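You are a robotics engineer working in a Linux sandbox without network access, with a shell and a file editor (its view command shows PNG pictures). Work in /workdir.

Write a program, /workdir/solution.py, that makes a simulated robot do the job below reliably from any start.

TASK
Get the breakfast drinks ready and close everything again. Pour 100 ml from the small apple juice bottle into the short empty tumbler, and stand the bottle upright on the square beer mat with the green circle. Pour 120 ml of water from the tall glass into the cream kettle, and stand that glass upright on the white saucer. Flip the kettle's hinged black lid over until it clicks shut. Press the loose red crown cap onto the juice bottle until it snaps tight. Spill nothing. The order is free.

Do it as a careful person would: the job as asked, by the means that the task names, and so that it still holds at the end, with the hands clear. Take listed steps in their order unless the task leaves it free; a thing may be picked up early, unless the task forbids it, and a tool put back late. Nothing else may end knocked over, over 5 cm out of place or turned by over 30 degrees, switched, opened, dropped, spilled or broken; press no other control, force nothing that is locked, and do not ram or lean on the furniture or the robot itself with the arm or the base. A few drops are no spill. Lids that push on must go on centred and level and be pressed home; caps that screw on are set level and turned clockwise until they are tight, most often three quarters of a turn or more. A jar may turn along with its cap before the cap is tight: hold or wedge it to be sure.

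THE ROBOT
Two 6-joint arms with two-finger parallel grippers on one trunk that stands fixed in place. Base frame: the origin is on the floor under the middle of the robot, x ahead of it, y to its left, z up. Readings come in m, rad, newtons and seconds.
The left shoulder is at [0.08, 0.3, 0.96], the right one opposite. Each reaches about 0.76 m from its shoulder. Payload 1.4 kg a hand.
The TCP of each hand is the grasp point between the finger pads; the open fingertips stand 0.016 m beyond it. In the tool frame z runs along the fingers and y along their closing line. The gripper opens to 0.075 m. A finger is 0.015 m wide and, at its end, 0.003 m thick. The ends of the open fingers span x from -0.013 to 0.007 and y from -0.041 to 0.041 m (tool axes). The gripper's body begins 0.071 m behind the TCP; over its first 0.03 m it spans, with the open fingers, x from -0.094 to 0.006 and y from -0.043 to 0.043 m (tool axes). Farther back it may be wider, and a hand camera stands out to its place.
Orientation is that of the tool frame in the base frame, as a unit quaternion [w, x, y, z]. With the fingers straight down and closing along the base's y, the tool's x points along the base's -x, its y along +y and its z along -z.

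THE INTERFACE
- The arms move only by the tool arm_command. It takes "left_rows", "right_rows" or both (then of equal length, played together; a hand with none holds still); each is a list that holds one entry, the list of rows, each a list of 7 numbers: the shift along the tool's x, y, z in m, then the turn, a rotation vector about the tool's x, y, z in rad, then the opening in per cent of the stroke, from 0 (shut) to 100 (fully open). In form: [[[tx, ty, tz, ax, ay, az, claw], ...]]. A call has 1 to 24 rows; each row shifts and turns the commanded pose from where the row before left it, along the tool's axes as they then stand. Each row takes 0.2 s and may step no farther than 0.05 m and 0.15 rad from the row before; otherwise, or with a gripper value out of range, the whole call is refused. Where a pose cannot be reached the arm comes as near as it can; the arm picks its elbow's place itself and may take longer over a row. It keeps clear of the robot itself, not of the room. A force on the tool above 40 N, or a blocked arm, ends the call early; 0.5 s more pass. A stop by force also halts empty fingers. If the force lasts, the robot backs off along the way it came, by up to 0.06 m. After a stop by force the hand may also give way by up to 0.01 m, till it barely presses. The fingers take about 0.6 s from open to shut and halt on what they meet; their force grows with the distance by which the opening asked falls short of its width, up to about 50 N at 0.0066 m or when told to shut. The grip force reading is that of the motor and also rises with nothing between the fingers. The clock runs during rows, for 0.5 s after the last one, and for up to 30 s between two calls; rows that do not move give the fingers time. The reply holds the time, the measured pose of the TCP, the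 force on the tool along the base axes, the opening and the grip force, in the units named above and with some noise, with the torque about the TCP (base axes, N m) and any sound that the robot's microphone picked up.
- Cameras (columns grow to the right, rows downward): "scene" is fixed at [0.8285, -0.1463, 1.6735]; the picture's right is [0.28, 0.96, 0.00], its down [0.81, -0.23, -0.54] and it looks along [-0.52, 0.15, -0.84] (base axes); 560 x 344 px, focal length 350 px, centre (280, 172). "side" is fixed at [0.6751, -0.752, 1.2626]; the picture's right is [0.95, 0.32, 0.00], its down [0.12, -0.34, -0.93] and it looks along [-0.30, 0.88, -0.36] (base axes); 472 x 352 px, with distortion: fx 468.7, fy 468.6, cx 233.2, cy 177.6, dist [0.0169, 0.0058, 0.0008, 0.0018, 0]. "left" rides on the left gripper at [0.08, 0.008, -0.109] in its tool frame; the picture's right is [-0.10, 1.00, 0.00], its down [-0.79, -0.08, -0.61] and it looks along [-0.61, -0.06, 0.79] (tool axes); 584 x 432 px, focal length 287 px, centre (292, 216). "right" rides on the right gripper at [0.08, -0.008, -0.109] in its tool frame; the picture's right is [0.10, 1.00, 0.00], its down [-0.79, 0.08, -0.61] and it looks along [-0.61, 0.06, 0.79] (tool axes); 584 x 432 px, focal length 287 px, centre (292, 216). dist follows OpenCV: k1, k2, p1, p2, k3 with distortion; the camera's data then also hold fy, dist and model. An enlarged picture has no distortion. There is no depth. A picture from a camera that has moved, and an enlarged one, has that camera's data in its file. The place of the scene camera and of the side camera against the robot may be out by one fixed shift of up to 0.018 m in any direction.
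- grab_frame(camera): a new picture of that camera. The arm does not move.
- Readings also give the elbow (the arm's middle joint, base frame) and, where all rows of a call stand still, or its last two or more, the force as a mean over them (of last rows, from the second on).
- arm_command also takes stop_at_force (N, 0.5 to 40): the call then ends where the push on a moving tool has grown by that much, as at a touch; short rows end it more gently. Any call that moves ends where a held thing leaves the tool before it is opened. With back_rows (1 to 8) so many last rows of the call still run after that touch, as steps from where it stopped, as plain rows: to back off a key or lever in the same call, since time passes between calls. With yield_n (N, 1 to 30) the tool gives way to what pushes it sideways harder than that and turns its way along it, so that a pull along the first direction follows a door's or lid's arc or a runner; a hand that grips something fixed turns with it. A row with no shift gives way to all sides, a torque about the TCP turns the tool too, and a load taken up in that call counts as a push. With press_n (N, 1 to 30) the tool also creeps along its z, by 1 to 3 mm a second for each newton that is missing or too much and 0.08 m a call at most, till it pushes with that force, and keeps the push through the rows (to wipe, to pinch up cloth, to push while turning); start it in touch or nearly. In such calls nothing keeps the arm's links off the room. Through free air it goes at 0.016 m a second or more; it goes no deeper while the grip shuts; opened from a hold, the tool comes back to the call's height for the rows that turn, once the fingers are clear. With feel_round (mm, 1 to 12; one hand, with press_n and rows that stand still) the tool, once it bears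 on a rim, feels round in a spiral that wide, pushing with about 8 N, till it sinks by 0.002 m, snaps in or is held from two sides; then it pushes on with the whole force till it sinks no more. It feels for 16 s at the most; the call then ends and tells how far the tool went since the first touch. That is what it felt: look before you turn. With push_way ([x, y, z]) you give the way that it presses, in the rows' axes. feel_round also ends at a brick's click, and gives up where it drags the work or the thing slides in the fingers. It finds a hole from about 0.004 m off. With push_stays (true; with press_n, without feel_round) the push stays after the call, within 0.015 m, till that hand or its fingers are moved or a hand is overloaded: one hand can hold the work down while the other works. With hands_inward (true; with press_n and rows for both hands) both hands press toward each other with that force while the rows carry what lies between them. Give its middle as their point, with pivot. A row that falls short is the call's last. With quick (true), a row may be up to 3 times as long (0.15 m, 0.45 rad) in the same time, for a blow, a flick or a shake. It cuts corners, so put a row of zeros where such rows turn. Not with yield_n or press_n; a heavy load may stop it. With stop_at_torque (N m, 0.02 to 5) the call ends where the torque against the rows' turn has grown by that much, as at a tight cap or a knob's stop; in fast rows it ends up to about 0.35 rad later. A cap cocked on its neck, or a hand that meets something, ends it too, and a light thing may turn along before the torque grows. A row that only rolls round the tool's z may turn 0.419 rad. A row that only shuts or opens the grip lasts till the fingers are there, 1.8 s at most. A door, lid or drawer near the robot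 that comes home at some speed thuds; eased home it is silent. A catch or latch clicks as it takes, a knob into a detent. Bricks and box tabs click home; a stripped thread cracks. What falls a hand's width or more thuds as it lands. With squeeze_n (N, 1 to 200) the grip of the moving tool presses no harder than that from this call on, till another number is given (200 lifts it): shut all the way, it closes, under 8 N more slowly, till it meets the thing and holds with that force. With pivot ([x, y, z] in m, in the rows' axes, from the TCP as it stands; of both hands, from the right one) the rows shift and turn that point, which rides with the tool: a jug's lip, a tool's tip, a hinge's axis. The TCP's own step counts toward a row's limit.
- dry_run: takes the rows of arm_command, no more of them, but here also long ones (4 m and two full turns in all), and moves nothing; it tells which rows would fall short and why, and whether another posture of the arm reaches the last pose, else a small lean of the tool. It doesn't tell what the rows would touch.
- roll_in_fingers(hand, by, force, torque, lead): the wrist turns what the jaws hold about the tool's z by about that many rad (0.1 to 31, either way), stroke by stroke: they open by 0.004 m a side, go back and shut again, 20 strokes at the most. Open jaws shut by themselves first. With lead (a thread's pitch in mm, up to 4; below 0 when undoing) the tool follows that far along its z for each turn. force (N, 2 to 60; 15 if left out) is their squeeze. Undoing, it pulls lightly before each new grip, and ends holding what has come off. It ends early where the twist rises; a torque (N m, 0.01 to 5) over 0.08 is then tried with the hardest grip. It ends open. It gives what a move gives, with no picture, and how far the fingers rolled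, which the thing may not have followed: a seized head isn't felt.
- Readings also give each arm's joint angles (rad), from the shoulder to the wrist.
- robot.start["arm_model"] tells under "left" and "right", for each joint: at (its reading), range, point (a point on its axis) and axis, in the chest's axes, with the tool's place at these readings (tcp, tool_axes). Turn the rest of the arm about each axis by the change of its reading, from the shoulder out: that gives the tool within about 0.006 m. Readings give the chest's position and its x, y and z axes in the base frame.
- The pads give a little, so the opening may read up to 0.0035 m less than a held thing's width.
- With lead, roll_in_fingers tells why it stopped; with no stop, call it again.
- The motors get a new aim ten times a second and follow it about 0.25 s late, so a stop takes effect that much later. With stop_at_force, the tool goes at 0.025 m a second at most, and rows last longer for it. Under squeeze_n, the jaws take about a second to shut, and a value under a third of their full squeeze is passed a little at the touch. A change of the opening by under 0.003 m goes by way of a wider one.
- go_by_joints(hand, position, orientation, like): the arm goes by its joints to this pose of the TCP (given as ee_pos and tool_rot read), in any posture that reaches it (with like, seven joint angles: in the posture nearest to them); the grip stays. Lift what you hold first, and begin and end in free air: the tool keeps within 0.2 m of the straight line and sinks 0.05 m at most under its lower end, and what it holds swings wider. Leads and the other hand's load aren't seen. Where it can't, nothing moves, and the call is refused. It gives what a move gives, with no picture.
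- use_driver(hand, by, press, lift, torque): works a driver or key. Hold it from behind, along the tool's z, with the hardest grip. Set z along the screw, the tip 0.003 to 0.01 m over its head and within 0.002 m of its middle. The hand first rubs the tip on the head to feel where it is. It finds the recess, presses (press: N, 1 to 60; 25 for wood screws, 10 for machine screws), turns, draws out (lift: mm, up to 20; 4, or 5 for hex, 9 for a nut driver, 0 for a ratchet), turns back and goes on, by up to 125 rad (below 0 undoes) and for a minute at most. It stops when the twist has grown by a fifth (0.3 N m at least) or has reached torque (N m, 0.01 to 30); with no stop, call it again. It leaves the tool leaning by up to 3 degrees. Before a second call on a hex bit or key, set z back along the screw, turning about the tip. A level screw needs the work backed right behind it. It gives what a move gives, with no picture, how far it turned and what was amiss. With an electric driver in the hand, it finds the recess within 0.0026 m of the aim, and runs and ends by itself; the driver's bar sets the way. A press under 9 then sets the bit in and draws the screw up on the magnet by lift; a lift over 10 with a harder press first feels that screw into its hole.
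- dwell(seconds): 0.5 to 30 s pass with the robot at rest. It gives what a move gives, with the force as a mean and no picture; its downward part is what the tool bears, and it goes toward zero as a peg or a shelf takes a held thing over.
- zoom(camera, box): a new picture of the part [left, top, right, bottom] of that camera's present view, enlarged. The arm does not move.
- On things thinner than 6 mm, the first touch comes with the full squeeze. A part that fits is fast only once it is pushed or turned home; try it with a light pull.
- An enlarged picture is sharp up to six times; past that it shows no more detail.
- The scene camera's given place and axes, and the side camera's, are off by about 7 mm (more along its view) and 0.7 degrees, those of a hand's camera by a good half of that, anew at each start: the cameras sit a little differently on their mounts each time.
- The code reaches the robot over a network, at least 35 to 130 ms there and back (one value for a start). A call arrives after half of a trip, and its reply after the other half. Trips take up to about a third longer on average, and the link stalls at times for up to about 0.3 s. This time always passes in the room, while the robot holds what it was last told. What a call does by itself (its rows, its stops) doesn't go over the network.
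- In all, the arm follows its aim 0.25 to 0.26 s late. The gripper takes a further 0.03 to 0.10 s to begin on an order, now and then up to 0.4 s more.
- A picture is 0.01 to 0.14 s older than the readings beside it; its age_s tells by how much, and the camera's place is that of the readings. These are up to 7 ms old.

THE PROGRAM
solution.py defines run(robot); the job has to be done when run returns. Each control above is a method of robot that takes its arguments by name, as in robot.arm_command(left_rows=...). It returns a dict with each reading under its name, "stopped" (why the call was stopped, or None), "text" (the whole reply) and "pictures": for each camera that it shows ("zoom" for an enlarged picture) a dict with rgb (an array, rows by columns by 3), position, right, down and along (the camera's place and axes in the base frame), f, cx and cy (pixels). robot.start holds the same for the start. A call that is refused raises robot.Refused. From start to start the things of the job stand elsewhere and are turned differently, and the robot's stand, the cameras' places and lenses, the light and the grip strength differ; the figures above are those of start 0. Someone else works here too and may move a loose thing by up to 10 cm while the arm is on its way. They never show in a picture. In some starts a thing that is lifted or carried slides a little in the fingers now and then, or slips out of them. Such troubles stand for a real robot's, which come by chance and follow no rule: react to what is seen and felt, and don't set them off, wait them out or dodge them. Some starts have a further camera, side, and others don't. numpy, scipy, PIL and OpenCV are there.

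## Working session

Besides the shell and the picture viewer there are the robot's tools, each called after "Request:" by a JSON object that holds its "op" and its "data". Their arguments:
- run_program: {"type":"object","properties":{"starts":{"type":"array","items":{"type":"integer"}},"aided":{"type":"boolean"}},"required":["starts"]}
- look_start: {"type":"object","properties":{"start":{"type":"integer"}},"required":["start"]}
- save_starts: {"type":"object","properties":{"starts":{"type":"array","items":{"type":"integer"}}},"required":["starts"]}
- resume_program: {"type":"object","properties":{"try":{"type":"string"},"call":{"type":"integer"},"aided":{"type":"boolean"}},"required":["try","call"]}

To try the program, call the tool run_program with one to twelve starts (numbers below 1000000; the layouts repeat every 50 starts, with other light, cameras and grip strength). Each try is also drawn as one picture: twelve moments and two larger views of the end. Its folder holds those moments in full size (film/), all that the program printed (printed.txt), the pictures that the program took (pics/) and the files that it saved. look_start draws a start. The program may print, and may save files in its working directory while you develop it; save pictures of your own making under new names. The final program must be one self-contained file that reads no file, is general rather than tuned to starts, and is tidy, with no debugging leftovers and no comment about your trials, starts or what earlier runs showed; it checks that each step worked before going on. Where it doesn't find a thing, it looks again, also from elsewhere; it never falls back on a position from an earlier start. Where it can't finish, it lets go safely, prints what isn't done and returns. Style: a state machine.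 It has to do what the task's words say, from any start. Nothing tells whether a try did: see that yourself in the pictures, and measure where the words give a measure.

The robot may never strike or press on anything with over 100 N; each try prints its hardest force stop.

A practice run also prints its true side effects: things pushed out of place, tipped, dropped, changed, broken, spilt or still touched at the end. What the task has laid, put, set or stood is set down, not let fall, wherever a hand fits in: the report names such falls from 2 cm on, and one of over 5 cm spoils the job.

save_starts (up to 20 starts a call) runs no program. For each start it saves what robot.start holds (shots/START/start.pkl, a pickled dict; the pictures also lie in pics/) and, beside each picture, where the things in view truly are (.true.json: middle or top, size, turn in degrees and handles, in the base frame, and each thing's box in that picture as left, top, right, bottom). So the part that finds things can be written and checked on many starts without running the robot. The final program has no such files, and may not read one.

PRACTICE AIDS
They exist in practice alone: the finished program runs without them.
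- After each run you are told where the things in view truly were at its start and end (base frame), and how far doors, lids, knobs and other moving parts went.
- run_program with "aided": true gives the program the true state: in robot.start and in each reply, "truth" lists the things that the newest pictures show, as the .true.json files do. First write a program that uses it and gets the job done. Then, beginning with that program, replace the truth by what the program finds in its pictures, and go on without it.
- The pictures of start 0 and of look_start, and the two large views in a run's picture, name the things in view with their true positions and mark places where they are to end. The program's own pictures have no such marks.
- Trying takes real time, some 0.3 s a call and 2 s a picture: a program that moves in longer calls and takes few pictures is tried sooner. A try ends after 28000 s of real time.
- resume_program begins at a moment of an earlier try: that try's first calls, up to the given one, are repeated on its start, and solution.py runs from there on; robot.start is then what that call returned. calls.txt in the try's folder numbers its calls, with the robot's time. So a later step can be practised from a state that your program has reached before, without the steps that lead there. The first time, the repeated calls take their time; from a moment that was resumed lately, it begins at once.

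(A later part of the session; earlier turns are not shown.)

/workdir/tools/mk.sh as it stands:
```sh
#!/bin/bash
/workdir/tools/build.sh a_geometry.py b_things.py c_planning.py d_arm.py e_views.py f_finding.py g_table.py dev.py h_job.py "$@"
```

```bash
cd /workdir; cat src/g_table.py; cat tools/plantest.py; cat tools/lib.py; cat tools/build.sh
```

```text
# ---------------------------------------------------------------------------------------------------------------
# What the robot knows of the table, and the looks by which it keeps that knowledge true.
# ---------------------------------------------------------------------------------------------------------------

SURVEY = {"left": rad([[34, 22, 80, 76, -58, -91], [1, 26, 63, 74, -38, -108], [-12, -12, 103, 74, -35, -51],
                       [-16, -8, 98, 73, 20, 41], [-31, 5, 76, 73, 8, 104]]),
          "right": rad([[15, 17, 54, 74, -4, -78], [38, 22, 45, 76, -8, -75], [77, -3, 110, 76, -31, -53],
                        [18, 9, 82, 78, 49, 17], [14, 19, 63, 74, 44, 107]])}
TABLE_MIDDLE, TABLE_REACH = np.array([0.52, 0.06, TABLE_Z]), (0.34, 0.44)
STRAY = 0.1
EXTENTS = {"kettle": (0.14, 0.19), "bottle": (0.095, 0.11), "glass": (0.075, 0.1), "tumbler": (0.044, 0.08),
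           "saucer": (0, 0.09), "mat": (0, 0.08), "cap": (0, 0.06)}


class Table:
    """things: the poses of all that stands on the table; doubted: the things that may have been moved since."""

    def __init__(self, robot, arms):
        self.robot, self.arms = robot, arms
        self.rig = Rig({hand: arm.motors for hand, arm in arms.items()})
        self.lenses = {camera: self.view_of(camera, robot.start["pictures"][camera]) for camera in self.rig.mounts}
        self.things, self.doubted, self.lid_angle, self.far = {}, set(), LID_OPEN, 0.0

    def place(self, name):
        return self.things[name][:3, 3]

    def seat(self, stand):
        return self.place(stand) + SEAT_HEIGHTS[stand] * UP

    def pose_of(self, name):
        held = [arm.tool @ arm.grip for arm in self.arms.values() if arm.held == name]
        return held[0] if held else self.things[name]

    def note(self, name, frame):
        self.things[name], self.far = frame, max(self.far, frame[0, 3] + 0.07)
        self.doubted.discard(name)

    def space(self, hand, without=()):
        posts = []
        for name in sorted(set(self.things) - set(without)):
            own = posts_of(name, self.things[name], None if "lid" in without else self.lid_angle)
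            posts += [[x, y, radius + STRAY * (name in self.doubted), *rest] for x, y, radius, *rest in own]
        other = self.arms["left" if hand == "right" else "right"]
        balls = np.column_stack(other.chain.balls(other.joints, np.vstack([ROUGH_HAND, other.load()[:6]])))
        return Space(self.arms[hand].chain, posts + [[x, y, 0, z, z, r + 0.02] for x, y, z, r in balls], self.far)

    def travel(self, arm, goal, without=()):
        path = self.space(arm.hand, without).route(arm.goal, goal, arm.balls(), arm.load())
        if path is None:
            raise Trouble(f"no free way for the {arm.hand} hand")
        arm.trim = np.zeros(6)
        arm.follow(path, *((0.14, 0.5) if arm.held in VESSELS else (0.2, 0.68)))

    def park(self, arm):
        if not arm.parked:
            self.travel(arm, arm.chain.tool(PARKED[arm.hand]))

    def view_of(self, camera, picture):
        view = View(camera, picture)
        if camera in SIDE:
            view.joints, view.on_tool = self.arms[camera].joints, np.linalg.inv(self.arms[camera].reading) @ view.given
        view.robot_balls = np.vstack([arm.body(NO_BALLS) for arm in self.arms.values()])
        self.rig.place([view])
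        return view

    def whole_view(self, camera):
        return self.view_of(camera, self.robot.grab_frame(camera=camera)["pictures"][camera])

    def views_round(self, cameras, place, radius):
        """Enlarged pictures of a ball, from those of the cameras that have it in sight."""
        views = []
        for camera in cameras:
            lens = self.lenses[camera]
            lens.joints = self.arms[camera].joints if camera in SIDE else None
            self.rig.place([lens])
            pixel, half = lens.project(place), max(radius * lens.scale(place), 20)
            if lens.inside(pixel, -0.3 * half) and lens.local(place)[2] > 0.05:
                box = np.clip([pixel - half, pixel + half], 0, lens.size).round().astype(int).ravel().tolist()
                views.append(self.view_of(camera, self.robot.zoom(camera=camera, box=box)["pictures"]["zoom"]))
        return views

    def close_views(self, name, cameras):
        height, radius = EXTENTS[name]
        return self.views_round(cameras, apply(self.pose_of(name), [height * UP])[0], radius)

    def cameras(self):
        return ["scene"] + [hand for hand, arm in self.arms.items() if not arm.parked]

    def blockers(self, name):
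        """Balls that cover the other vessels, whose edges are not to be taken for those of this thing."""
        blockers = [NO_BALLS]
        for other in (set(self.things) | {arm.held for arm in self.arms.values()}) & set(VESSELS) - {name} - self.doubted:
            heights = np.linspace(0.015, VESSELS[other].height - 0.015, 6)
            axis = apply(self.pose_of(other), heights[:, None] * UP)
            blockers.append(np.column_stack([axis, VESSELS[other].outer_radius(heights) + 0.002]))
            if other == "kettle":
                blockers.append(np.array(lid_posts(self.things[other], self.lid_angle))[:, [0, 1, 3, 5]] + [0, 0, 0, 0.003])
        return np.vstack(blockers)

    def locate(self, name, views, around, reach):
        blockers = self.blockers(name)
        if name == "tumbler" and reach[0] > STRAY and "mat" in self.things:
            blockers = np.vstack([blockers, [*self.place("mat"), MAT_CIRCLE + 0.005]])
        frame, agreement, seen = fit(views, partial(outline, name), pose(around), [*reach, 0, 0, 0, 0], blockers)
        if name == "kettle":
            frame = fit(views, partial(fittings, self.lid_angle), frame, [0, 0, 0, 0, 0, np.pi * PIVOT[2]], blockers)[0]
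        say('      locate', name, [v.name for v in views], 'reach', reach[0], 'moved', mm(frame[:3, 3] - around), 'q %.2f seen %.2f' % (agreement, seen), 'err', true_error(name, frame))
        return frame, agreement, seen

    def survey(self, lean):
        """Looks at the table from all round, finds everything and calibrates the cameras and the arms on it."""
        views, sightings, self.things = [self.whole_view("scene")], [], {}
        for hand, arm in self.arms.items():
            for joints in SURVEY[hand] - lean * np.array([0, 1, -0.5, 0, 0, 0]):
                arm.swing_to(joints)
                views.append(self.whole_view(hand))
            arm.swing_to(PARKED[hand])
        for name, (_, height) in DISCS.items():
            spots = [(view, place) for view, place in ((view, spot_disc(view, name)) for view in views) if place is not None]
            if len(spots) < 2:
                raise Trouble(f"the {name} is not to be seen")
            self.things[name] = pose(min((place for _, place in spots), key=lambda place: sum(
                np.linalg.norm(place - other) for _, other in spots)))
            sightings += [(view, name, height * UP, view.project(place + height * UP), 1.0) for view, place in spots
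                          if np.linalg.norm(place - self.place(name)) < 0.12]
        self.rig, self.things, _ = calibrate(self.rig, self.things, sightings)
        self.rig.place(views)
        for name in ("kettle", "glass", "tumbler", "bottle"):
            self.things[name], agreement, seen = self.locate(name, views, TABLE_MIDDLE, TABLE_REACH)
            if agreement < 0.3 or seen < 2:
                raise Trouble(f"the {name} is not to be seen")
        sightings = [sighting for name, frame in self.things.items() for sighting in sightings_of(
            name, frame, views[1:] + self.close_views(name, ["scene"]), self.blockers(name))]
        self.rig, things, fitting = calibrate(self.rig, self.things, sightings)
        say('   survey fitting %.2f of %d' % (fitting, len(sightings)), {n: true_error(n, f) for n, f in things.items()})
        if fitting < 0.7:
            raise Trouble("the pictures do not agree with each other")
        for name, frame in things.items():
            self.note(name, frame)
        for hand, arm in self.arms.items():
            arm.use(self.rig.chains[hand])

    def post_lookout(self, name, spread, former):
        """Sends an idle hand to look at a thing and at what lies so far round it. Returns that arm, or None."""
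        height, _ = EXTENTS[name]
        ring = heading(np.arange(8) * np.pi / 4) * (spread + 0.035)
        points = self.pose_of(name)[:3, 3] + np.vstack([ring + 0.01 * UP, ring + 2 * height * UP])
        options = []
        for arm in [arm for arm in self.arms.values() if arm.parked and not arm.held]:
            blockers = np.vstack([self.blockers(name)] + [other.body(NO_BALLS) for other in self.arms.values() if other is not arm])
            camera = self.lenses[arm.hand].on_tool
            options.append((*plan_lookout(self.space(arm.hand), camera, arm.balls(), points, blockers, former), arm))
        for tool, merit, arm in sorted(options, key=lambda option: -option[1]):
            say('   lookout', name, arm.hand, 'merit %.2f' % merit, tool[:3, 3])
            former.append((tool @ self.lenses[arm.hand].on_tool)[:3, 3])
            if self.space(arm.hand).route(arm.goal, tool, arm.balls()) is not None:
                self.travel(arm, tool)
                return arm
        return None

    def confirm(self, name, needed=True):
        """Makes sure of where a thing stands, unless it is hidden and not needed. Tells whether it has been moved."""
        known = self.place(name)
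        if name not in self.doubted:
            views = self.close_views(name, self.cameras() if needed else ["scene"])
            frame, agreement, seen = self.locate(name, views, known, (0.035, 0.035))
            if np.linalg.norm(frame[:3, 3] - known) < 0.007 and agreement > 0.35 and seen > 0.4:
                return False
            if not needed and fit(views, partial(outline, name), pose(known), [0.001, 0, 0, 0, 0, 0], self.blockers(name))[2] < 0.7:
                return False
        self.seek(name)
        return np.linalg.norm(self.place(name) - known) > 0.005

    def seek(self, name):
        """Finds a thing that may have been moved, from as many sides as that takes."""
        self.doubted.add(name)
        height, radius = EXTENTS[name]
        views, former = self.views_round(self.cameras(), self.place(name) + height * UP, radius + STRAY), []
        for reach in (1.3 * STRAY, 1.3 * STRAY, 3 * STRAY):
            lookout = self.post_lookout(name, reach / 2, former)
            views += [self.whole_view(lookout.hand)] if lookout else []
            frame, agreement, seen = self.locate(name, views, self.place(name), (reach, reach))
            if agreement > 0.35:
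                close = self.views_round(self.cameras(), frame[:3, 3] + height * UP, radius)
                frame, agreement, seen = self.locate(name, close + views, frame[:3, 3], (0.008, 0.008))
                if agreement > (0.6 if name in DISCS else 0.42) and seen > 1.2:
                    self.note(name, frame)
            if lookout:
                self.park(lookout)
            if name not in self.doubted:
                return
        raise Trouble(f"the {name} is not to be found")

    def review(self, needed=()):
        """Checks what is needed next and what a hand could knock over. Tells whether anything has been moved."""
        return any([self.confirm(name, name in needed) for name in list(self.things)
                    if name in needed or name in VESSELS or name in self.doubted])

    def gauge(self, name, span, lookouts=0):
        """The millilitres in a vessel, from the scene camera and up to so many further places; None if unreadable."""
        frame, former = self.pose_of(name), []
        views = self.close_views(name, ["scene"])
        volume = read_volume(name, frame, views, span, self.blockers(name))
        for _ in range(lookouts):
            lookout = self.post_lookout(name, 0, former) if volume is None else None
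            if lookout:
                views += self.close_views(name, [lookout.hand])
                volume = read_volume(name, frame, views, span, self.blockers(name))
                self.park(lookout)
        return volume

    def check_grip(self, arm):
        """Looks how a vessel sits in the fingers. Tells whether it has slid."""
        name, held = arm.held, self.pose_of(arm.held)
        views = self.close_views(name, ["scene"]) + [self.whole_view(arm.hand)]
        frame, agreement, seen = fit(views, partial(outline, name), held, [0.008, 0.002, 0.024, 0, 0.014, 0], self.blockers(name), 0.002)
        slide = np.linalg.norm(np.diff(apply(np.array([held, frame]), [0 * UP, VESSELS[name].height * UP]), axis=0), axis=-1).max()
        say('      grip', name, 'slide %.1f' % (slide * 1e3), mm((np.linalg.inv(held) @ frame)[:3, 3]), 'q %.2f seen %.2f' % (agreement, seen), 'model err', true_error(name, held), 'fit err', true_error(name, frame))
        if slide > 0.007 and agreement > 0.45:
            arm.grip = np.linalg.inv(arm.tool) @ frame
            return True
        return False
exec(open('/workdir/tools/lib.py').read())
class Fake:
    def __init__(s,n): s.start=start(n)
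def setup(n):
    J=Job(Fake(n)); T=J.table
    for h,a in J.arms.items(): a.motors=PARKED[h]; a.goal=a.tool; a.width=a.opening=0.0
    for k,f in things_of(truth(n)).items(): f[2,3]=TABLE_Z; T.note(k,f)
    return J,T
def leg(T,h,a,b,balls,load=NO_BALLS):
    sp=T.space(h); p=sp.route(a,b,balls,load)
    return 'NONE' if p is None else '%d'%(sp.room(p,balls,load).min()*1e3)
if __name__=='__main__':
  for n in range(int(sys.argv[1]),35,int(sys.argv[2])):
    t0=time.time(); J,T=setup(n); J.order_parts(); line='%2d'%n
    for part in J.to_do[1:]:
        if part in J.drinks:
            d=J.drinks[part]; m,h,g=plan_transfer(T,d); park=J.arms[h].goal
            t1,a1,m1=plan_stand(T.space(h,[part]),part,T.place(part),g); r=[leg(T,h,park,shifted(t1,a1),hand_balls())]; T.things.pop(part)
            P,m2=plan_pour(T.space(h),d,T.place(d.receiver),g); up=(P.vessel_pose(T.place(d.receiver),np.zeros(1))@np.linalg.inv(g))[0]
            t3,a3,m3=plan_stand(T.space(h,[d.stand]),part,T.seat(d.stand),g); hb,ld=hand_balls(0.06),balls_in_hand(part,g)
            r+=[leg(T,h,shifted(t1,HOVER*UP),up,hb,ld),leg(T,h,up,shifted(t3,HOVER*UP),hb,ld)]; T.note(part,pose(T.seat(d.stand))); r.append(leg(T,h,shifted(t3,a3),park,hand_balls()))
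            line+=' | %s%s p%2.0f %2.0f %2.0f %2.0f t%4.0f g%3.0f [%s]'%(part[0],h[0],np.degrees(np.arcsin(-g[2,2])),m1*1e3,m2*1e3,m3*1e3,np.degrees(P.turn),P.gap*1e3,' '.join(r))
        elif part=='cap':
            o=[(plan_cap(T.space(h,['cap']),T.place('cap')),plan_cap(T.space(h,['cap','bottle']),T.place('bottle')+0.19*UP),h) for h in SIDE]
            (t1,m1),(t2,m2),h=max(o,key=lambda x:min(x[0][1],x[1][1])); park=J.arms[h].goal; hb=hand_balls(0.05)
            r=[leg(T,h,park,shifted(t1,0.05*UP),hb)]; T.things.pop('cap'); r+=[leg(T,h,shifted(t1,0.05*UP),shifted(t2,0.045*UP),hb),leg(T,h,shifted(t2,0.04*UP),park,hb)]
            line+=' | c%s %2.0f %2.0f [%s]'%(h[0],m1*1e3,m2*1e3,' '.join(r))
        else:
            K=T.things['kettle']; c,m,h=max([(*plan_lid(T.space(h,['lid']),K),h) for h in SIDE],key=lambda x:x[1]); park=J.arms[h].goal
            r=[leg(T,h,park,lid_stroke(K,c,LID_BEHIND),hand_balls(0))]; T.lid_angle=0.0; r.append(leg(T,h,lid_stroke(K,c,rad(70)),park,hand_balls(0)))
            line+=' | l%s %2.0f [%s]'%(h[0],m*1e3,' '.join(r))
    print(line,'%.0fs'%(time.time()-t0),flush=True)
import sys,os; sys.path.insert(0,'/workdir/tools')
from runio import load,pics
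from mont import mont
from truth import truth,start
import pickle,glob,time
for _f in os.environ.get('MODS','a_geometry b_things c_planning d_arm e_views f_finding g_table h_job').split():
    exec(compile(open('/workdir/src/%s.py'%_f).read(),_f,'exec'))
np.set_printoptions(precision=2,suppress=True,linewidth=220)
_d=open('/workdir/src/dev.py').read()
exec(_d[_d.index('NAMES='):_d.index('#END')])
def say(*a): pass
TRUE={};LAST={}
def rd(r,h):
    w,x,y,z=r[h+'_tool_rot']; return pose(r[h+'_ee_pos'],Rotation.from_quat([x,y,z,w]).as_matrix())
def dots(im,px,col=(0,255,255),k=1,r=1):
    for u in np.reshape(px,(-1,2)):
        if np.all(np.abs(u)<5000): cv2.circle(im,tuple(int(v) for v in ((u+0.5)*k-0.5)*16),int(r*16),col,-1,cv2.LINE_AA,4)
    return im
def survey_views(run):
    P=pics(run); V=[]; st=load(run)[0][2]
    for p in P:
        if p['i']==0: continue
        v=View(p['cam'],p); v.zoomed=p['zoom']; v.state=p['state']
        if v.name in SIDE:
            r=rd(p['state'],v.name); v.joints=Chain(v.name).joints(r); v.on_tool=np.linalg.inv(r)@v.given
        B=[]
        for h in SIDE:
            c,r=Chain(h).balls(Chain(h).joints(rd(p['state'],h)),hand_balls(p['state'][h+'_width'])); B.append(np.column_stack([c,r]))
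        v.robot_balls=np.vstack(B); V.append(v)
    return V,{h:Chain(h).joints(rd(st,h)) for h in SIDE}
#!/bin/bash
cd /workdir/src; cat "$@" > /workdir/solution.py; python3 -m py_compile /workdir/solution.py
```

```bash
cd /workdir; cat src/h_job.py
```

```text
# ---------------------------------------------------------------------------------------------------------------
# The job, as a state machine: each state does one step, checks it and returns the next state.
# ---------------------------------------------------------------------------------------------------------------

SHORTFALL = 4.0
MOST_PULSES, MOST_TROUBLES = 6, 4
PRESSES = (1, 2, 4, 6, 8, 10, 12, 14, 16)


@dataclass
class Drink:
    """One pour of the job. It is made in brisk pulses, which do not dribble, with a look at the level after each."""

    vessel: str
    receiver: str
    stand: str
    amount: float
    first_pulse: float
    ready_tilt: float
    most_tilt: float
    throw: float
    content: float = None
    poured: float = 0.0
    pulses: int = 0
    peak: float = None
    tilt_error: float = 0.0

    @property
    def wanting(self):
        return self.amount - self.poured > SHORTFALL and self.pulses < MOST_PULSES

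    @property
    def weight(self):
        return EMPTY_WEIGHTS[self.vessel] + 0.0098 * (self.content - self.poured)

    def tilts(self, peak):
        """The tilt at the end of each row of a pulse."""
        return np.interp(np.arange(1, 22), [0, 4, 16, 21], [self.ready_tilt, peak, peak, self.ready_tilt - Pour.LOWERING])

    def outflow(self, peak, error):
        """The millilitres that have run out at the end of each row of a pulse."""
        tilts = np.interp(np.arange(0.125, 21, 0.25), np.arange(22), np.r_[self.ready_tilt, self.tilts(peak)])
        return VESSELS[self.vessel].poured(self.content - self.poured, tilts + error, ROW_TIME / 4)[3::4]

    def next_peak(self):
        wanted = (self.amount if self.pulses else self.first_pulse) - self.poured
        peaks = np.linspace(self.ready_tilt, self.most_tilt, 30)
        return np.interp(wanted, [self.outflow(peak, self.tilt_error)[-1] for peak in peaks], peaks)

    def learn(self, poured):
        """Takes in what a look showed to have been poured in all, and the error of the tilt that explains it."""
        errors = self.tilt_error + rad(np.linspace(-3, 3, 13))
        self.tilt_error = np.interp(poured - self.poured, [self.outflow(self.peak, error)[-1] for error in errors], errors)
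        self.poured, self.peak = poured, None


class Job:
    def __init__(self, robot):
        self.arms = {hand: Arm(robot, hand) for hand in SIDE}
        self.table = Table(robot, self.arms)
        self.drinks = {"bottle": Drink("bottle", "tumbler", "mat", 100, 75, rad(69), rad(96), 0.016),
                       "glass": Drink("glass", "kettle", "saucer", 120, 110, rad(54), rad(85), 0.017)}
        self.to_do, self.given_up, self.troubles = ["survey", "bottle", "cap", "glass", "lid"], [], {}
        self.part = self.arm = self.drink = self.pour = self.source = None

    def run(self):
        state = self.withdraw
        while state:
            say('STATE', state.__name__, self.part, 't', LAST.get('time'))
            try:
                state = state()
            except (Trouble, self.table.robot.Refused) as trouble:
                say('TROUBLE', trouble)
                print(f"Trouble with the {self.part}: {trouble}")
                self.troubles[self.part] = self.troubles.get(self.part, 0) + 1
                state = self.recover if self.troubles[self.part] <= MOST_TROUBLES + 2 else self.finish

    def done(self):
        self.to_do.remove(self.part)
        return self.clear_hands

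    def withdraw(self):
        for arm in self.arms.values():
            arm.opening = 0.0
            arm.follow([shifted(arm.goal, [-0.08, 0, 0.1]), arm.chain.tool(PARKED[arm.hand])])
            arm.hop(arm.goal)
        return self.survey

    def survey(self):
        self.part = "survey"
        self.table.survey(rad(3) * self.troubles.get("survey", 0))
        for name, drink in self.drinks.items():
            drink.content = self.table.gauge(name, (drink.amount, np.inf), lookouts=2)
            if drink.content is None:
                raise Trouble(f"the level in the {name} is not to be seen")
        self.order_parts()
        return self.done()

    def order_parts(self):
        """Begins with the drink after which both have more room."""
        table, merits = self.table, {}
        things = dict(table.things)
        for first, second in (("bottle", "glass"), ("glass", "bottle")):
            merit = plan_transfer(table, self.drinks[first])[0]
            table.things[first] = pose(table.seat(self.drinks[first].stand))
            table.lid_angle = 0.0 if first == "glass" else LID_OPEN
            both = [merit, plan_transfer(table, self.drinks[second])[0]]
            say('   order', first, mm(both))
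            merits[first] = min(both) + 0.2 * sum(both)
            table.things, table.lid_angle = dict(things), LID_OPEN
        if merits["glass"] > merits["bottle"]:
            self.to_do = ["survey", "glass", "lid", "bottle", "cap"]

    def clear_hands(self):
        for arm in self.arms.values():
            if arm.way_out is not None:
                arm.follow([shifted(arm.goal, arm.way_out)], speed=0.07)
                arm.way_out = None
        for arm in self.arms.values():
            self.table.park(arm)
        return self.choose

    def choose(self):
        for part, needs in (("cap", "bottle"), ("lid", "glass")):
            if part in self.to_do and needs in self.given_up:
                self.to_do.remove(part)
                self.given_up.append(part)
        if not self.to_do or "survey" in self.given_up:
            return self.finish
        self.part = self.to_do[0]
        return {"survey": self.survey, "cap": self.take_cap, "lid": self.shut_lid}.get(self.part, self.take_vessel)

    def reach_for(self, name, tool, away, opening):
        """Brings the open hand round a thing, looking at it before and after. Tells whether it is still there."""
        arm, table = self.arm, self.table
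        arm.opening = opening
        table.travel(arm, shifted(tool, away))
        arm.settle(0.003, 1)
        if table.confirm(name):
            return False
        arm.way_out = away
        arm.follow([shifted(tool, 0.15 * away)], speed=0.07)
        arm.settle()
        arm.follow([tool], speed=0.03)
        arm.settle()
        return not table.confirm(name)

    def grasp(self, name):
        arm = self.arm
        arm.open_to(0.0)
        say('   grasp', name, 'width', arm.width, 'tool err', mm(arm.tool[:3, 3] - arm.goal[:3, 3]))
        if abs(arm.width - GRIP_WIDTHS[name]) > 0.005:
            arm.open_to(CAP_OPENING if name == "cap" else STROKE)
            self.table.doubted.add(name)
            raise Trouble(f"the fingers did not close on the {name}")
        self.source = self.table.things.pop(name)[:3, 3]
        standing = pose(self.source, rot_about(2, bearing((arm.tool @ arm.grip)[:3, 0])))
        arm.held, arm.grip = name, np.linalg.inv(arm.tool) @ standing
        arm.grip[1, 3] = -arm.grip[1, 2] * (0.0 if name == "cap" else 0.08)

    def take_vessel(self):
        table, name = self.table, self.part
        drink = self.drink = self.drinks[name]
        table.review([name, drink.receiver, drink.stand])
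        merit, hand, grip = plan_transfer(table, drink)
        say('   plan', name, hand, mm([merit]), mm(np.linalg.inv(grip)[:3, 3]), 'pitch %.0f' % np.degrees(np.arcsin(-grip[2, 2])))
        if merit < 0:
            raise Trouble(f"no room to handle the {name}")
        arm = self.arm = self.arms[hand]
        tool, away, _ = plan_stand(table.space(hand, [name]), name, table.place(name), grip)
        if not self.reach_for(name, tool, away, STROKE):
            return self.clear_hands
        arm.grip, self.pour = grip, None
        self.grasp(name)
        arm.load_point, arm.trim = apply(arm.grip, [0.065 * UP])[0], np.zeros(6)
        arm.follow([shifted(tool, 0.005 * UP)], weight=drink.weight)
        arm.follow([shifted(tool, HOVER * UP)], speed=0.06)
        return self.carry_to_receiver if drink.wanting else self.carry_to_stand

    def pouring_tools(self, tilts):
        place = self.table.place(self.drink.receiver)
        return self.pour.vessel_pose(place, np.asarray(tilts, float)) @ np.linalg.inv(self.arm.grip)

    def carry_to_receiver(self):
        arm, table, drink = self.arm, self.table, self.drink
        if table.check_grip(arm) | table.review() or self.pour is None:
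            self.pour, merit = plan_pour(table.space(arm.hand), drink, table.place(drink.receiver), arm.grip)
            say('   pour plan', mm([merit]), 'way/turn', np.degrees([self.pour.way, self.pour.turn]).round(), mm([self.pour.gap, self.pour.short, self.pour.aside]))
            if merit < -0.02:
                raise Trouble(f"no room to pour into the {drink.receiver}")
        table.travel(arm, self.pouring_tools([0])[0])
        return self.pour_pulse

    def pour_pulse(self):
        arm, table, drink = self.arm, self.table, self.drink
        if table.check_grip(arm) | table.confirm(drink.receiver):
            self.pour = None
            return self.carry_to_receiver
        raised = drink.ready_tilt - Pour.LOWERING
        arm.follow(self.pouring_tools(np.linspace(0, raised, 12)), speed=0.1, spin=0.4)
        for tool in self.pouring_tools(np.linspace(raised, drink.ready_tilt, 4)[1:]):
            arm.hop(tool)
        arm.settle(0.003)
        say('   ready: tool err', mm(arm.tool[:3, 3] - arm.goal[:3, 3]), 'true err', true_error(drink.vessel, table.pose_of(drink.vessel), True))
        drink.peak, drink.pulses = drink.next_peak(), drink.pulses + 1
        outflow = drink.outflow(drink.peak, drink.tilt_error)
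        say('   PULSE', drink.vessel, 'peak %.2f error %.2f expect %.1f from %.1f' % (np.degrees(drink.peak), np.degrees(drink.tilt_error), outflow[-1], drink.content - drink.poured))
        arm.send(arm.aims_for(self.pouring_tools(drink.tilts(drink.peak)), arm.weight - 0.0098 * outflow))
        arm.follow(self.pouring_tools(np.linspace(raised, 0, 12)), speed=0.1, spin=0.4)
        self.measure(lookouts=0)
        return self.pour_pulse if drink.peak is None and drink.wanting else self.carry_to_stand

    def measure(self, lookouts):
        """Reads how much has been poured: juice in the tumbler; water by what is left, as the kettle is opaque."""
        drink = self.drink
        expected = drink.poured + drink.outflow(drink.peak, drink.tilt_error)[-1]
        span = np.array([max(drink.poured - 10, expected - 55), expected + 55])
        self.arm.rest(1.0)
        if drink.receiver == "tumbler":
            poured = self.table.gauge(drink.receiver, span, lookouts)
        else:
            left = self.table.gauge(drink.vessel, drink.content - span[::-1], lookouts)
            poured = None if left is None else drink.content - left
        if poured is not None:
            drink.learn(poured)
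            say('   POURED', drink.vessel, '%.1f (expected %.1f) error now %.2f' % (poured, expected, np.degrees(drink.tilt_error)))

    def hover_over(self, place, without):
        """Carries the vessel to above a place; returns the tool pose that stands it there."""
        arm, table = self.arm, self.table
        tool, arm.way_out, merit = plan_stand(table.space(arm.hand, without), arm.held, place, arm.grip)
        say('   stand plan', mm([merit]))
        if merit < -0.005:
            raise Trouble(f"no room to set the {arm.held} down")
        table.travel(arm, shifted(tool, HOVER * UP))
        return tool

    def carry_to_stand(self):
        arm, table, drink = self.arm, self.table, self.drink
        table.review()
        tool = self.hover_over(table.seat(drink.stand), [drink.stand])
        if drink.peak is not None:
            self.measure(lookouts=2)
        if drink.peak is not None:
            raise Trouble("the level is not to be seen")
        if drink.wanting:
            return self.carry_to_receiver
        if table.check_grip(arm) | table.confirm(drink.stand):
            return self.carry_to_stand
        self.set_down(tool)
        return self.check_stand

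    def set_down(self, tool):
        """Lowers what the hand holds till the table bears it, and lets go."""
        arm, name = self.arm, self.arm.held
        for height in (0.04, 0.025, 0.01):
            arm.hop(shifted(tool, height * UP))
        arm.settle(0.003)
        arm.follow([shifted(tool, -0.002 * UP)], speed=0.03, weight=0.6 * arm.weight)
        arm.follow([arm.goal], weight=0.0)
        frame = arm.tool @ arm.grip
        say('   down: tool err', mm(arm.tool[:3, 3] - tool[:3, 3]), 'true err', true_error(name, frame, True))
        arm.held = None
        arm.open_to(CAP_OPENING if name == "cap" else STROKE)
        self.table.note(name, pose([*frame[:2, 3], (tool @ arm.grip)[2, 3]]))
        arm.relax()

    def check_stand(self):
        arm, table, drink = self.arm, self.table, self.drink
        arm.follow([shifted(arm.goal, arm.way_out)], speed=0.07)
        arm.way_out = None
        table.confirm(drink.vessel)
        say('   standing off by', mm(table.place(drink.vessel) - table.place(drink.stand)), 'true', true_error(drink.vessel, table.things[drink.stand]))
        if np.linalg.norm((table.place(drink.vessel) - table.place(drink.stand))[:2]) > 0.014:
            raise Trouble(f"the {drink.vessel} is not in the middle of the {drink.stand}")
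        return self.done()

    def take_cap(self):
        table = self.table
        table.review(["cap", "bottle"])
        mouth, options = table.place("bottle") + VESSELS["bottle"].height * UP, []
        for arm in self.arms.values():
            tool, merit = plan_cap(table.space(arm.hand, ["cap"]), table.place("cap"))
            options.append((min(merit, plan_cap(table.space(arm.hand, ["cap", "bottle"]), mouth)[1]), tool, arm))
        merit, tool, arm = max(options, key=lambda option: option[0])
        say('   cap plan', arm.hand, mm([o[0] for o in options]))
        if merit < 0:
            raise Trouble("no room to handle the cap")
        self.arm, arm.grip = arm, CAP_GRIP
        if not self.reach_for("cap", tool, 0.05 * UP, CAP_OPENING):
            return self.clear_hands
        self.grasp("cap")
        self.find_cap_in_hand([0.008, 0.005, 0, 0, 0, 0])
        arm.follow([shifted(tool, 0.05 * UP)], speed=0.06)
        return self.aim_cap

    def find_cap_in_hand(self, reach):
        arm, held = self.arm, self.table.pose_of("cap")
        views = self.table.views_round([arm.hand], held[:3, 3], 0.035)
        for view in views:
            view.robot_balls = NO_BALLS
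        frame, agreement, _ = fit(views, partial(outline, "cap"), held, reach, finest=0.0002)
        say('      cap in hand', mm((np.linalg.inv(held) @ frame)[:3, 3]), 'q %.2f' % agreement, 'grip', mm((np.linalg.inv(arm.tool) @ frame)[:3, 3]), 'err', true_error('cap', frame, True))
        if agreement < 0.4:
            raise Trouble("the cap does not sit well in the fingers")
        arm.grip = np.linalg.inv(arm.tool) @ frame

    def aim_cap(self):
        """Brings the cap over the mouth. The hand's camera sees both, so its own errors cancel."""
        arm, table, top = self.arm, self.table, VESSELS["bottle"].height * UP
        tool, merit = plan_cap(table.space(arm.hand, ["bottle"]), table.place("bottle") + top, arm.grip)
        if merit < 0:
            raise Trouble("no room to set the cap on")
        arm.way_out = None
        table.travel(arm, shifted(tool, 0.045 * UP))
        arm.settle()
        if table.confirm("bottle"):
            return self.aim_cap
        self.find_cap_in_hand([0, 0.002, 0.005, 0, 0, 0])
        arm.way_out = 0.04 * UP
        for height, reach in ((0.032, 0.01), (0.022, 0.003)):
            self.lower_cap(height)
            views = table.views_round([arm.hand], table.place("bottle") + top, 0.035)
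            cap = np.array([[*table.pose_of("cap")[:3, 3] + CAP_HEIGHT / 2 * UP, CAP_RADIUS + 0.001]])
            frame, agreement, seen = fit(views, mouth_ring, table.things["bottle"], [reach, reach, 0, 0, 0, 0], cap, 0.0002)
            say('      mouth', mm(frame[:3, 3] - table.place('bottle')), 'q %.2f seen %.2f' % (agreement, seen), 'err', true_error('bottle', frame), 'cap err', true_error('cap', table.pose_of('cap'), True))
            if agreement < 0.45:
                raise Trouble("the bottle's mouth is not to be seen")
            table.note("bottle", frame)
        for height in (0.014, 0.009, 0.005, 0.003):
            self.lower_cap(height)
        return self.press_cap

    def lower_cap(self, height):
        arm = self.arm
        arm.rebase()
        over_mouth = self.table.place("bottle") + (VESSELS["bottle"].height + height) * UP
        arm.follow([shifted(arm.goal, over_mouth - self.table.pose_of("cap")[:3, 3])], speed=0.02)
        say('      lower', height, 'model', mm(self.table.pose_of('cap')[:3, 3] - over_mouth), 'true cap-mouth', cap_offset())

    def press_cap(self):
        arm, table = self.arm, self.table
        arm.rebase()
        arm.follow([shifted(arm.goal, -0.008 * UP)], speed=0.01)
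        arm.heard, arm.load_point, touching = "", arm.grip[:3, 3], arm.tool[:3, 3]
        for force in PRESSES:
            arm.follow([arm.goal], weight=-force)
            say('      press', force, 'model', mm(arm.tool[:3, 3] - touching), 'true cap-mouth', cap_offset())
            if "snap" in arm.heard or np.linalg.norm((arm.tool[:3, 3] - touching)[:2]) > 0.006:
                break
        arm.follow([arm.goal], weight=0.0)
        if "snap" not in arm.heard:
            arm.follow([shifted(arm.goal, 0.04 * UP)], speed=0.04)
            self.troubles["press"] = self.troubles.get("press", 0) + 1
            if self.troubles["press"] % 3 == 0:
                raise Trouble("the cap does not snap on")
            return self.aim_cap
        arm.held = None
        arm.open_to(CAP_OPENING)
        arm.relax()
        say('   capped', cap_offset())
        return self.done()

    def shut_lid(self):
        table = self.table
        table.review(["kettle"])
        kettle = table.things["kettle"]
        options = [(*plan_lid(table.space(hand, ["lid"]), kettle), arm) for hand, arm in self.arms.items()]
        choice, merit, arm = max(options, key=lambda option: option[1])
        say('   lid plan', arm.hand, mm([o[1] for o in options]))
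        self.arm, arm.opening = arm, 0.0
        table.travel(arm, lid_stroke(kettle, choice, LID_BEHIND))
        arm.settle(0.003, 1)
        if table.confirm("kettle"):
            return self.clear_hands
        arm.heard, angle = "", LID_BEHIND
        for lower in rad([40, 15, 0]):
            arm.follow(lid_stroke(kettle, choice[None], np.linspace(angle, lower, 12)), speed=0.06)
            arm.rest()
            angle = lower
            if "click" in arm.heard:
                break
        arm.follow(lid_stroke(kettle, choice[None], np.linspace(angle, rad(70), 8)), speed=0.1)
        if "click" not in arm.heard:
            raise Trouble("the lid did not click")
        table.lid_angle = 0.0
        return self.done()

    def recover(self):
        """Lets go safely of whatever is held; then the part is tried again, or given up."""
        table = self.table
        for arm in self.arms.values():
            if arm.held:
                self.arm = arm
                if arm.held in VESSELS:
                    self.set_down(self.hover_over(self.source, []))
                else:
                    tool = plan_cap(table.space(arm.hand), self.source, arm.grip)[0]
                    arm.follow([shifted(arm.goal, 0.03 * UP)], speed=0.05)
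                    table.travel(arm, shifted(tool, 0.05 * UP))
                    arm.way_out = 0.05 * UP
                    self.set_down(tool)
        if self.troubles[self.part] >= MOST_TROUBLES and self.part in self.to_do:
            self.to_do.remove(self.part)
            self.given_up.append(self.part)
        return self.clear_hands

    def finish(self):
        left = self.given_up + self.to_do
        print("Not done: " + ", ".join(left) if left else "All done.")
        for drink in self.drinks.values():
            print(f"Poured {drink.poured:.0f} ml of {drink.amount} ml into the {drink.receiver}.")


def run(robot):
    robot = Rec(robot)
    Job(robot).run()
```

```bash
cd /workdir; tools/mk.sh; wc -l solution.py
```

```text
1727 solution.py
```

Request:
{"op": "run_program", "data": {"starts": [1,8,10], "aided": true}}

```text
start 1: the program ran to its end; ended at 280 s after 189 calls; force stops 0; side effects: cocktail glass tipped; apple juice bottle broken; spilled 296 ml or g; left saucer was pushed out of place; something was spilt; picture: runs/016_start1/film.png
truly, at the start (base frame, m): apple juice bottle middle [0.444, 0.188, 0.841], turned -75.0 degrees; whisky tumbler middle [0.571, 0.162, 0.79], turned 123.0 degrees; beer mat middle [0.416, 0.303, 0.747], turned -80.0 degrees; highball glass middle [0.545, 0.047, 0.821], turned -138.0 degrees; kettle middle [0.553, -0.143, 0.844], turned 23.0 degrees; left saucer middle [0.281, -0.187, 0.753], turned -2.0 degrees; kettle lid middle [0.573, -0.134, 1.002], turned to 81.8 degrees (shut 0.0, open 82.0); crown cap middle [0.3, 0.11, 0.75], turned 90.0 degrees; kettle switch middle [0.613, -0.222, 0.768], turned to 0.0 degrees (shut 0.0, open 14.0); table menu middle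 [0.77, 0.19, 0.816], turned -90.0 degrees
truly, at the end (base frame, m): apple juice bottle middle [-9.934, 400.81, -59.966], turned 125.0 degrees; whisky tumbler middle [0.571, 0.162, 0.79], turned 123.0 degrees; beer mat middle [0.416, 0.303, 0.747], turned -80.0 degrees; highball glass middle [0.229, -0.272, 0.776], turned 148.0 degrees; kettle middle [0.553, -0.143, 0.844], turned 23.0 degrees; left saucer middle [0.282, -0.188, 0.765], turned -1.0 degrees; kettle lid middle [0.527, -0.153, 0.945], turned to -0.0 degrees (shut 0.0, open 82.0)
truly, parts that move: kettle lid turns from 0 (shut) to 82 (open) degrees: 81.8 at the start, -0 to 81.8 on the way, -0 at the end; kettle switch turns from 0 (shut) to 14 (open) degrees: 0 at the start, 0 to 0 on the way, 0 at the end
Trouble with the bottle: the bottle slipped out of the fingers
Trouble with the bottle: stopped in row 2 (right hand): the held thing left the tool; the commanded pose is now the measured one
Trouble with the bottle: the glass is not to be found
Trouble with the bottle: the glass is not to be found
Not done: bottle, cap
Poured 0 ml of 100 ml into the tumbler.
Poured 116 ml of 120 ml into the kettle.

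start 8: the program ran to its end; ended at 320 s after 238 calls; force stops 0; side effects: none; picture: runs/016_start8/film.png
truly, at the start (base frame, m): apple juice bottle middle [0.673, 0.133, 0.841], turned -159.0 degrees; whisky tumbler middle [0.628, 0.272, 0.79], turned 112.0 degrees; beer mat middle [0.421, 0.262, 0.747], turned 117.0 degrees; highball glass middle [0.395, -0.008, 0.821], turned 30.0 degrees; kettle middle [0.595, -0.08, 0.844], turned 90.0 degrees; left saucer middle [0.431, -0.208, 0.753], turned -103.0 degrees; kettle lid middle [0.594, -0.058, 1.002], turned to 81.8 degrees (shut 0.0, open 82.0); crown cap middle [0.4, 0.11, 0.75], turned 90.0 degrees; kettle switch middle [0.691, -0.055, 0.768], turned to 0.0 degrees (shut 0.0, open 14.0)
truly, at the end (base frame, m): apple juice bottle middle [0.421, 0.263, 0.843], turned -125.0 degrees; whisky tumbler middle [0.628, 0.272, 0.79], turned 112.0 degrees; beer mat middle [0.421, 0.262, 0.747], turned 117.0 degrees; highball glass middle [0.428, -0.212, 0.827], turned -46.0 degrees; kettle middle [0.595, -0.08, 0.844], turned 90.0 degrees; left saucer middle [0.431, -0.208, 0.753], turned -103.0 degrees; kettle lid middle [0.594, -0.108, 0.945], turned to -0.0 degrees (shut 0.0, open 82.0); crown cap middle [0.421, 0.263, 0.938], turned -9.0 degrees
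truly, parts that move: kettle lid turns from 0 (shut) to 82 (open) degrees: 81.8 at the start, -0 to 81.8 on the way, -0 at the end; kettle switch turns from 0 (shut) to 14 (open) degrees: 0 at the start, 0 to 0 on the way, 0 at the end
All done.
Poured 100 ml of 100 ml into the tumbler.
Poured 118 ml of 120 ml into the kettle.

start 10: the program ran to its end; ended at 410 s after 311 calls; force stops 0; side effects: none; picture: runs/016_start10/film.png
truly, at the start (base frame, m): apple juice bottle middle [0.501, 0.098, 0.841], turned 13.0 degrees; whisky tumbler middle [0.545, 0.238, 0.79], turned 32.0 degrees; beer mat middle [0.347, 0.276, 0.747], turned -132.0 degrees; highball glass middle [0.291, 0.014, 0.821], turned -136.0 degrees; kettle middle [0.61, -0.106, 0.844], turned 1.0 degrees; left saucer middle [0.373, -0.167, 0.753], turned 25.0 degrees; kettle lid middle [0.632, -0.105, 1.002], turned to 81.8 degrees (shut 0.0, open 82.0); crown cap middle [0.3, 0.11, 0.75], turned 90.0 degrees; kettle switch middle [0.636, -0.202, 0.768], turned to 0.0 degrees (shut 0.0, open 14.0); table menu middle [0.77, 0.19, 0.816], turned -90.0 degrees
truly, at the end (base frame, m): apple juice bottle middle [0.348, 0.278, 0.843], turned 42.0 degrees; whisky tumbler middle [0.545, 0.238, 0.79], turned 32.0 degrees; beer mat middle [0.347, 0.276, 0.747], turned -132.0 degrees; highball glass middle [0.374, -0.162, 0.827], turned -168.0 degrees; kettle middle [0.61, -0.106, 0.844], turned 1.0 degrees; left saucer middle [0.373, -0.167, 0.753], turned 25.0 degrees; kettle lid middle [0.582, -0.105, 0.945], turned to -0.0 degrees (shut 0.0, open 82.0); crown cap middle [0.348, 0.278, 0.938], turned -136.0 degrees
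truly, parts that move: kettle lid turns from 0 (shut) to 82 (open) degrees: 81.8 at the start, -0 to 81.8 on the way, -0 at the end; kettle switch turns from 0 (shut) to 14 (open) degrees: 0 at the start, 0 to 0 on the way, 0 at the end
Trouble with the glass: the level is not to be seen
All done.
Poured 99 ml of 100 ml into the tumbler.
Poured 122 ml of 120 ml into the kettle.
```

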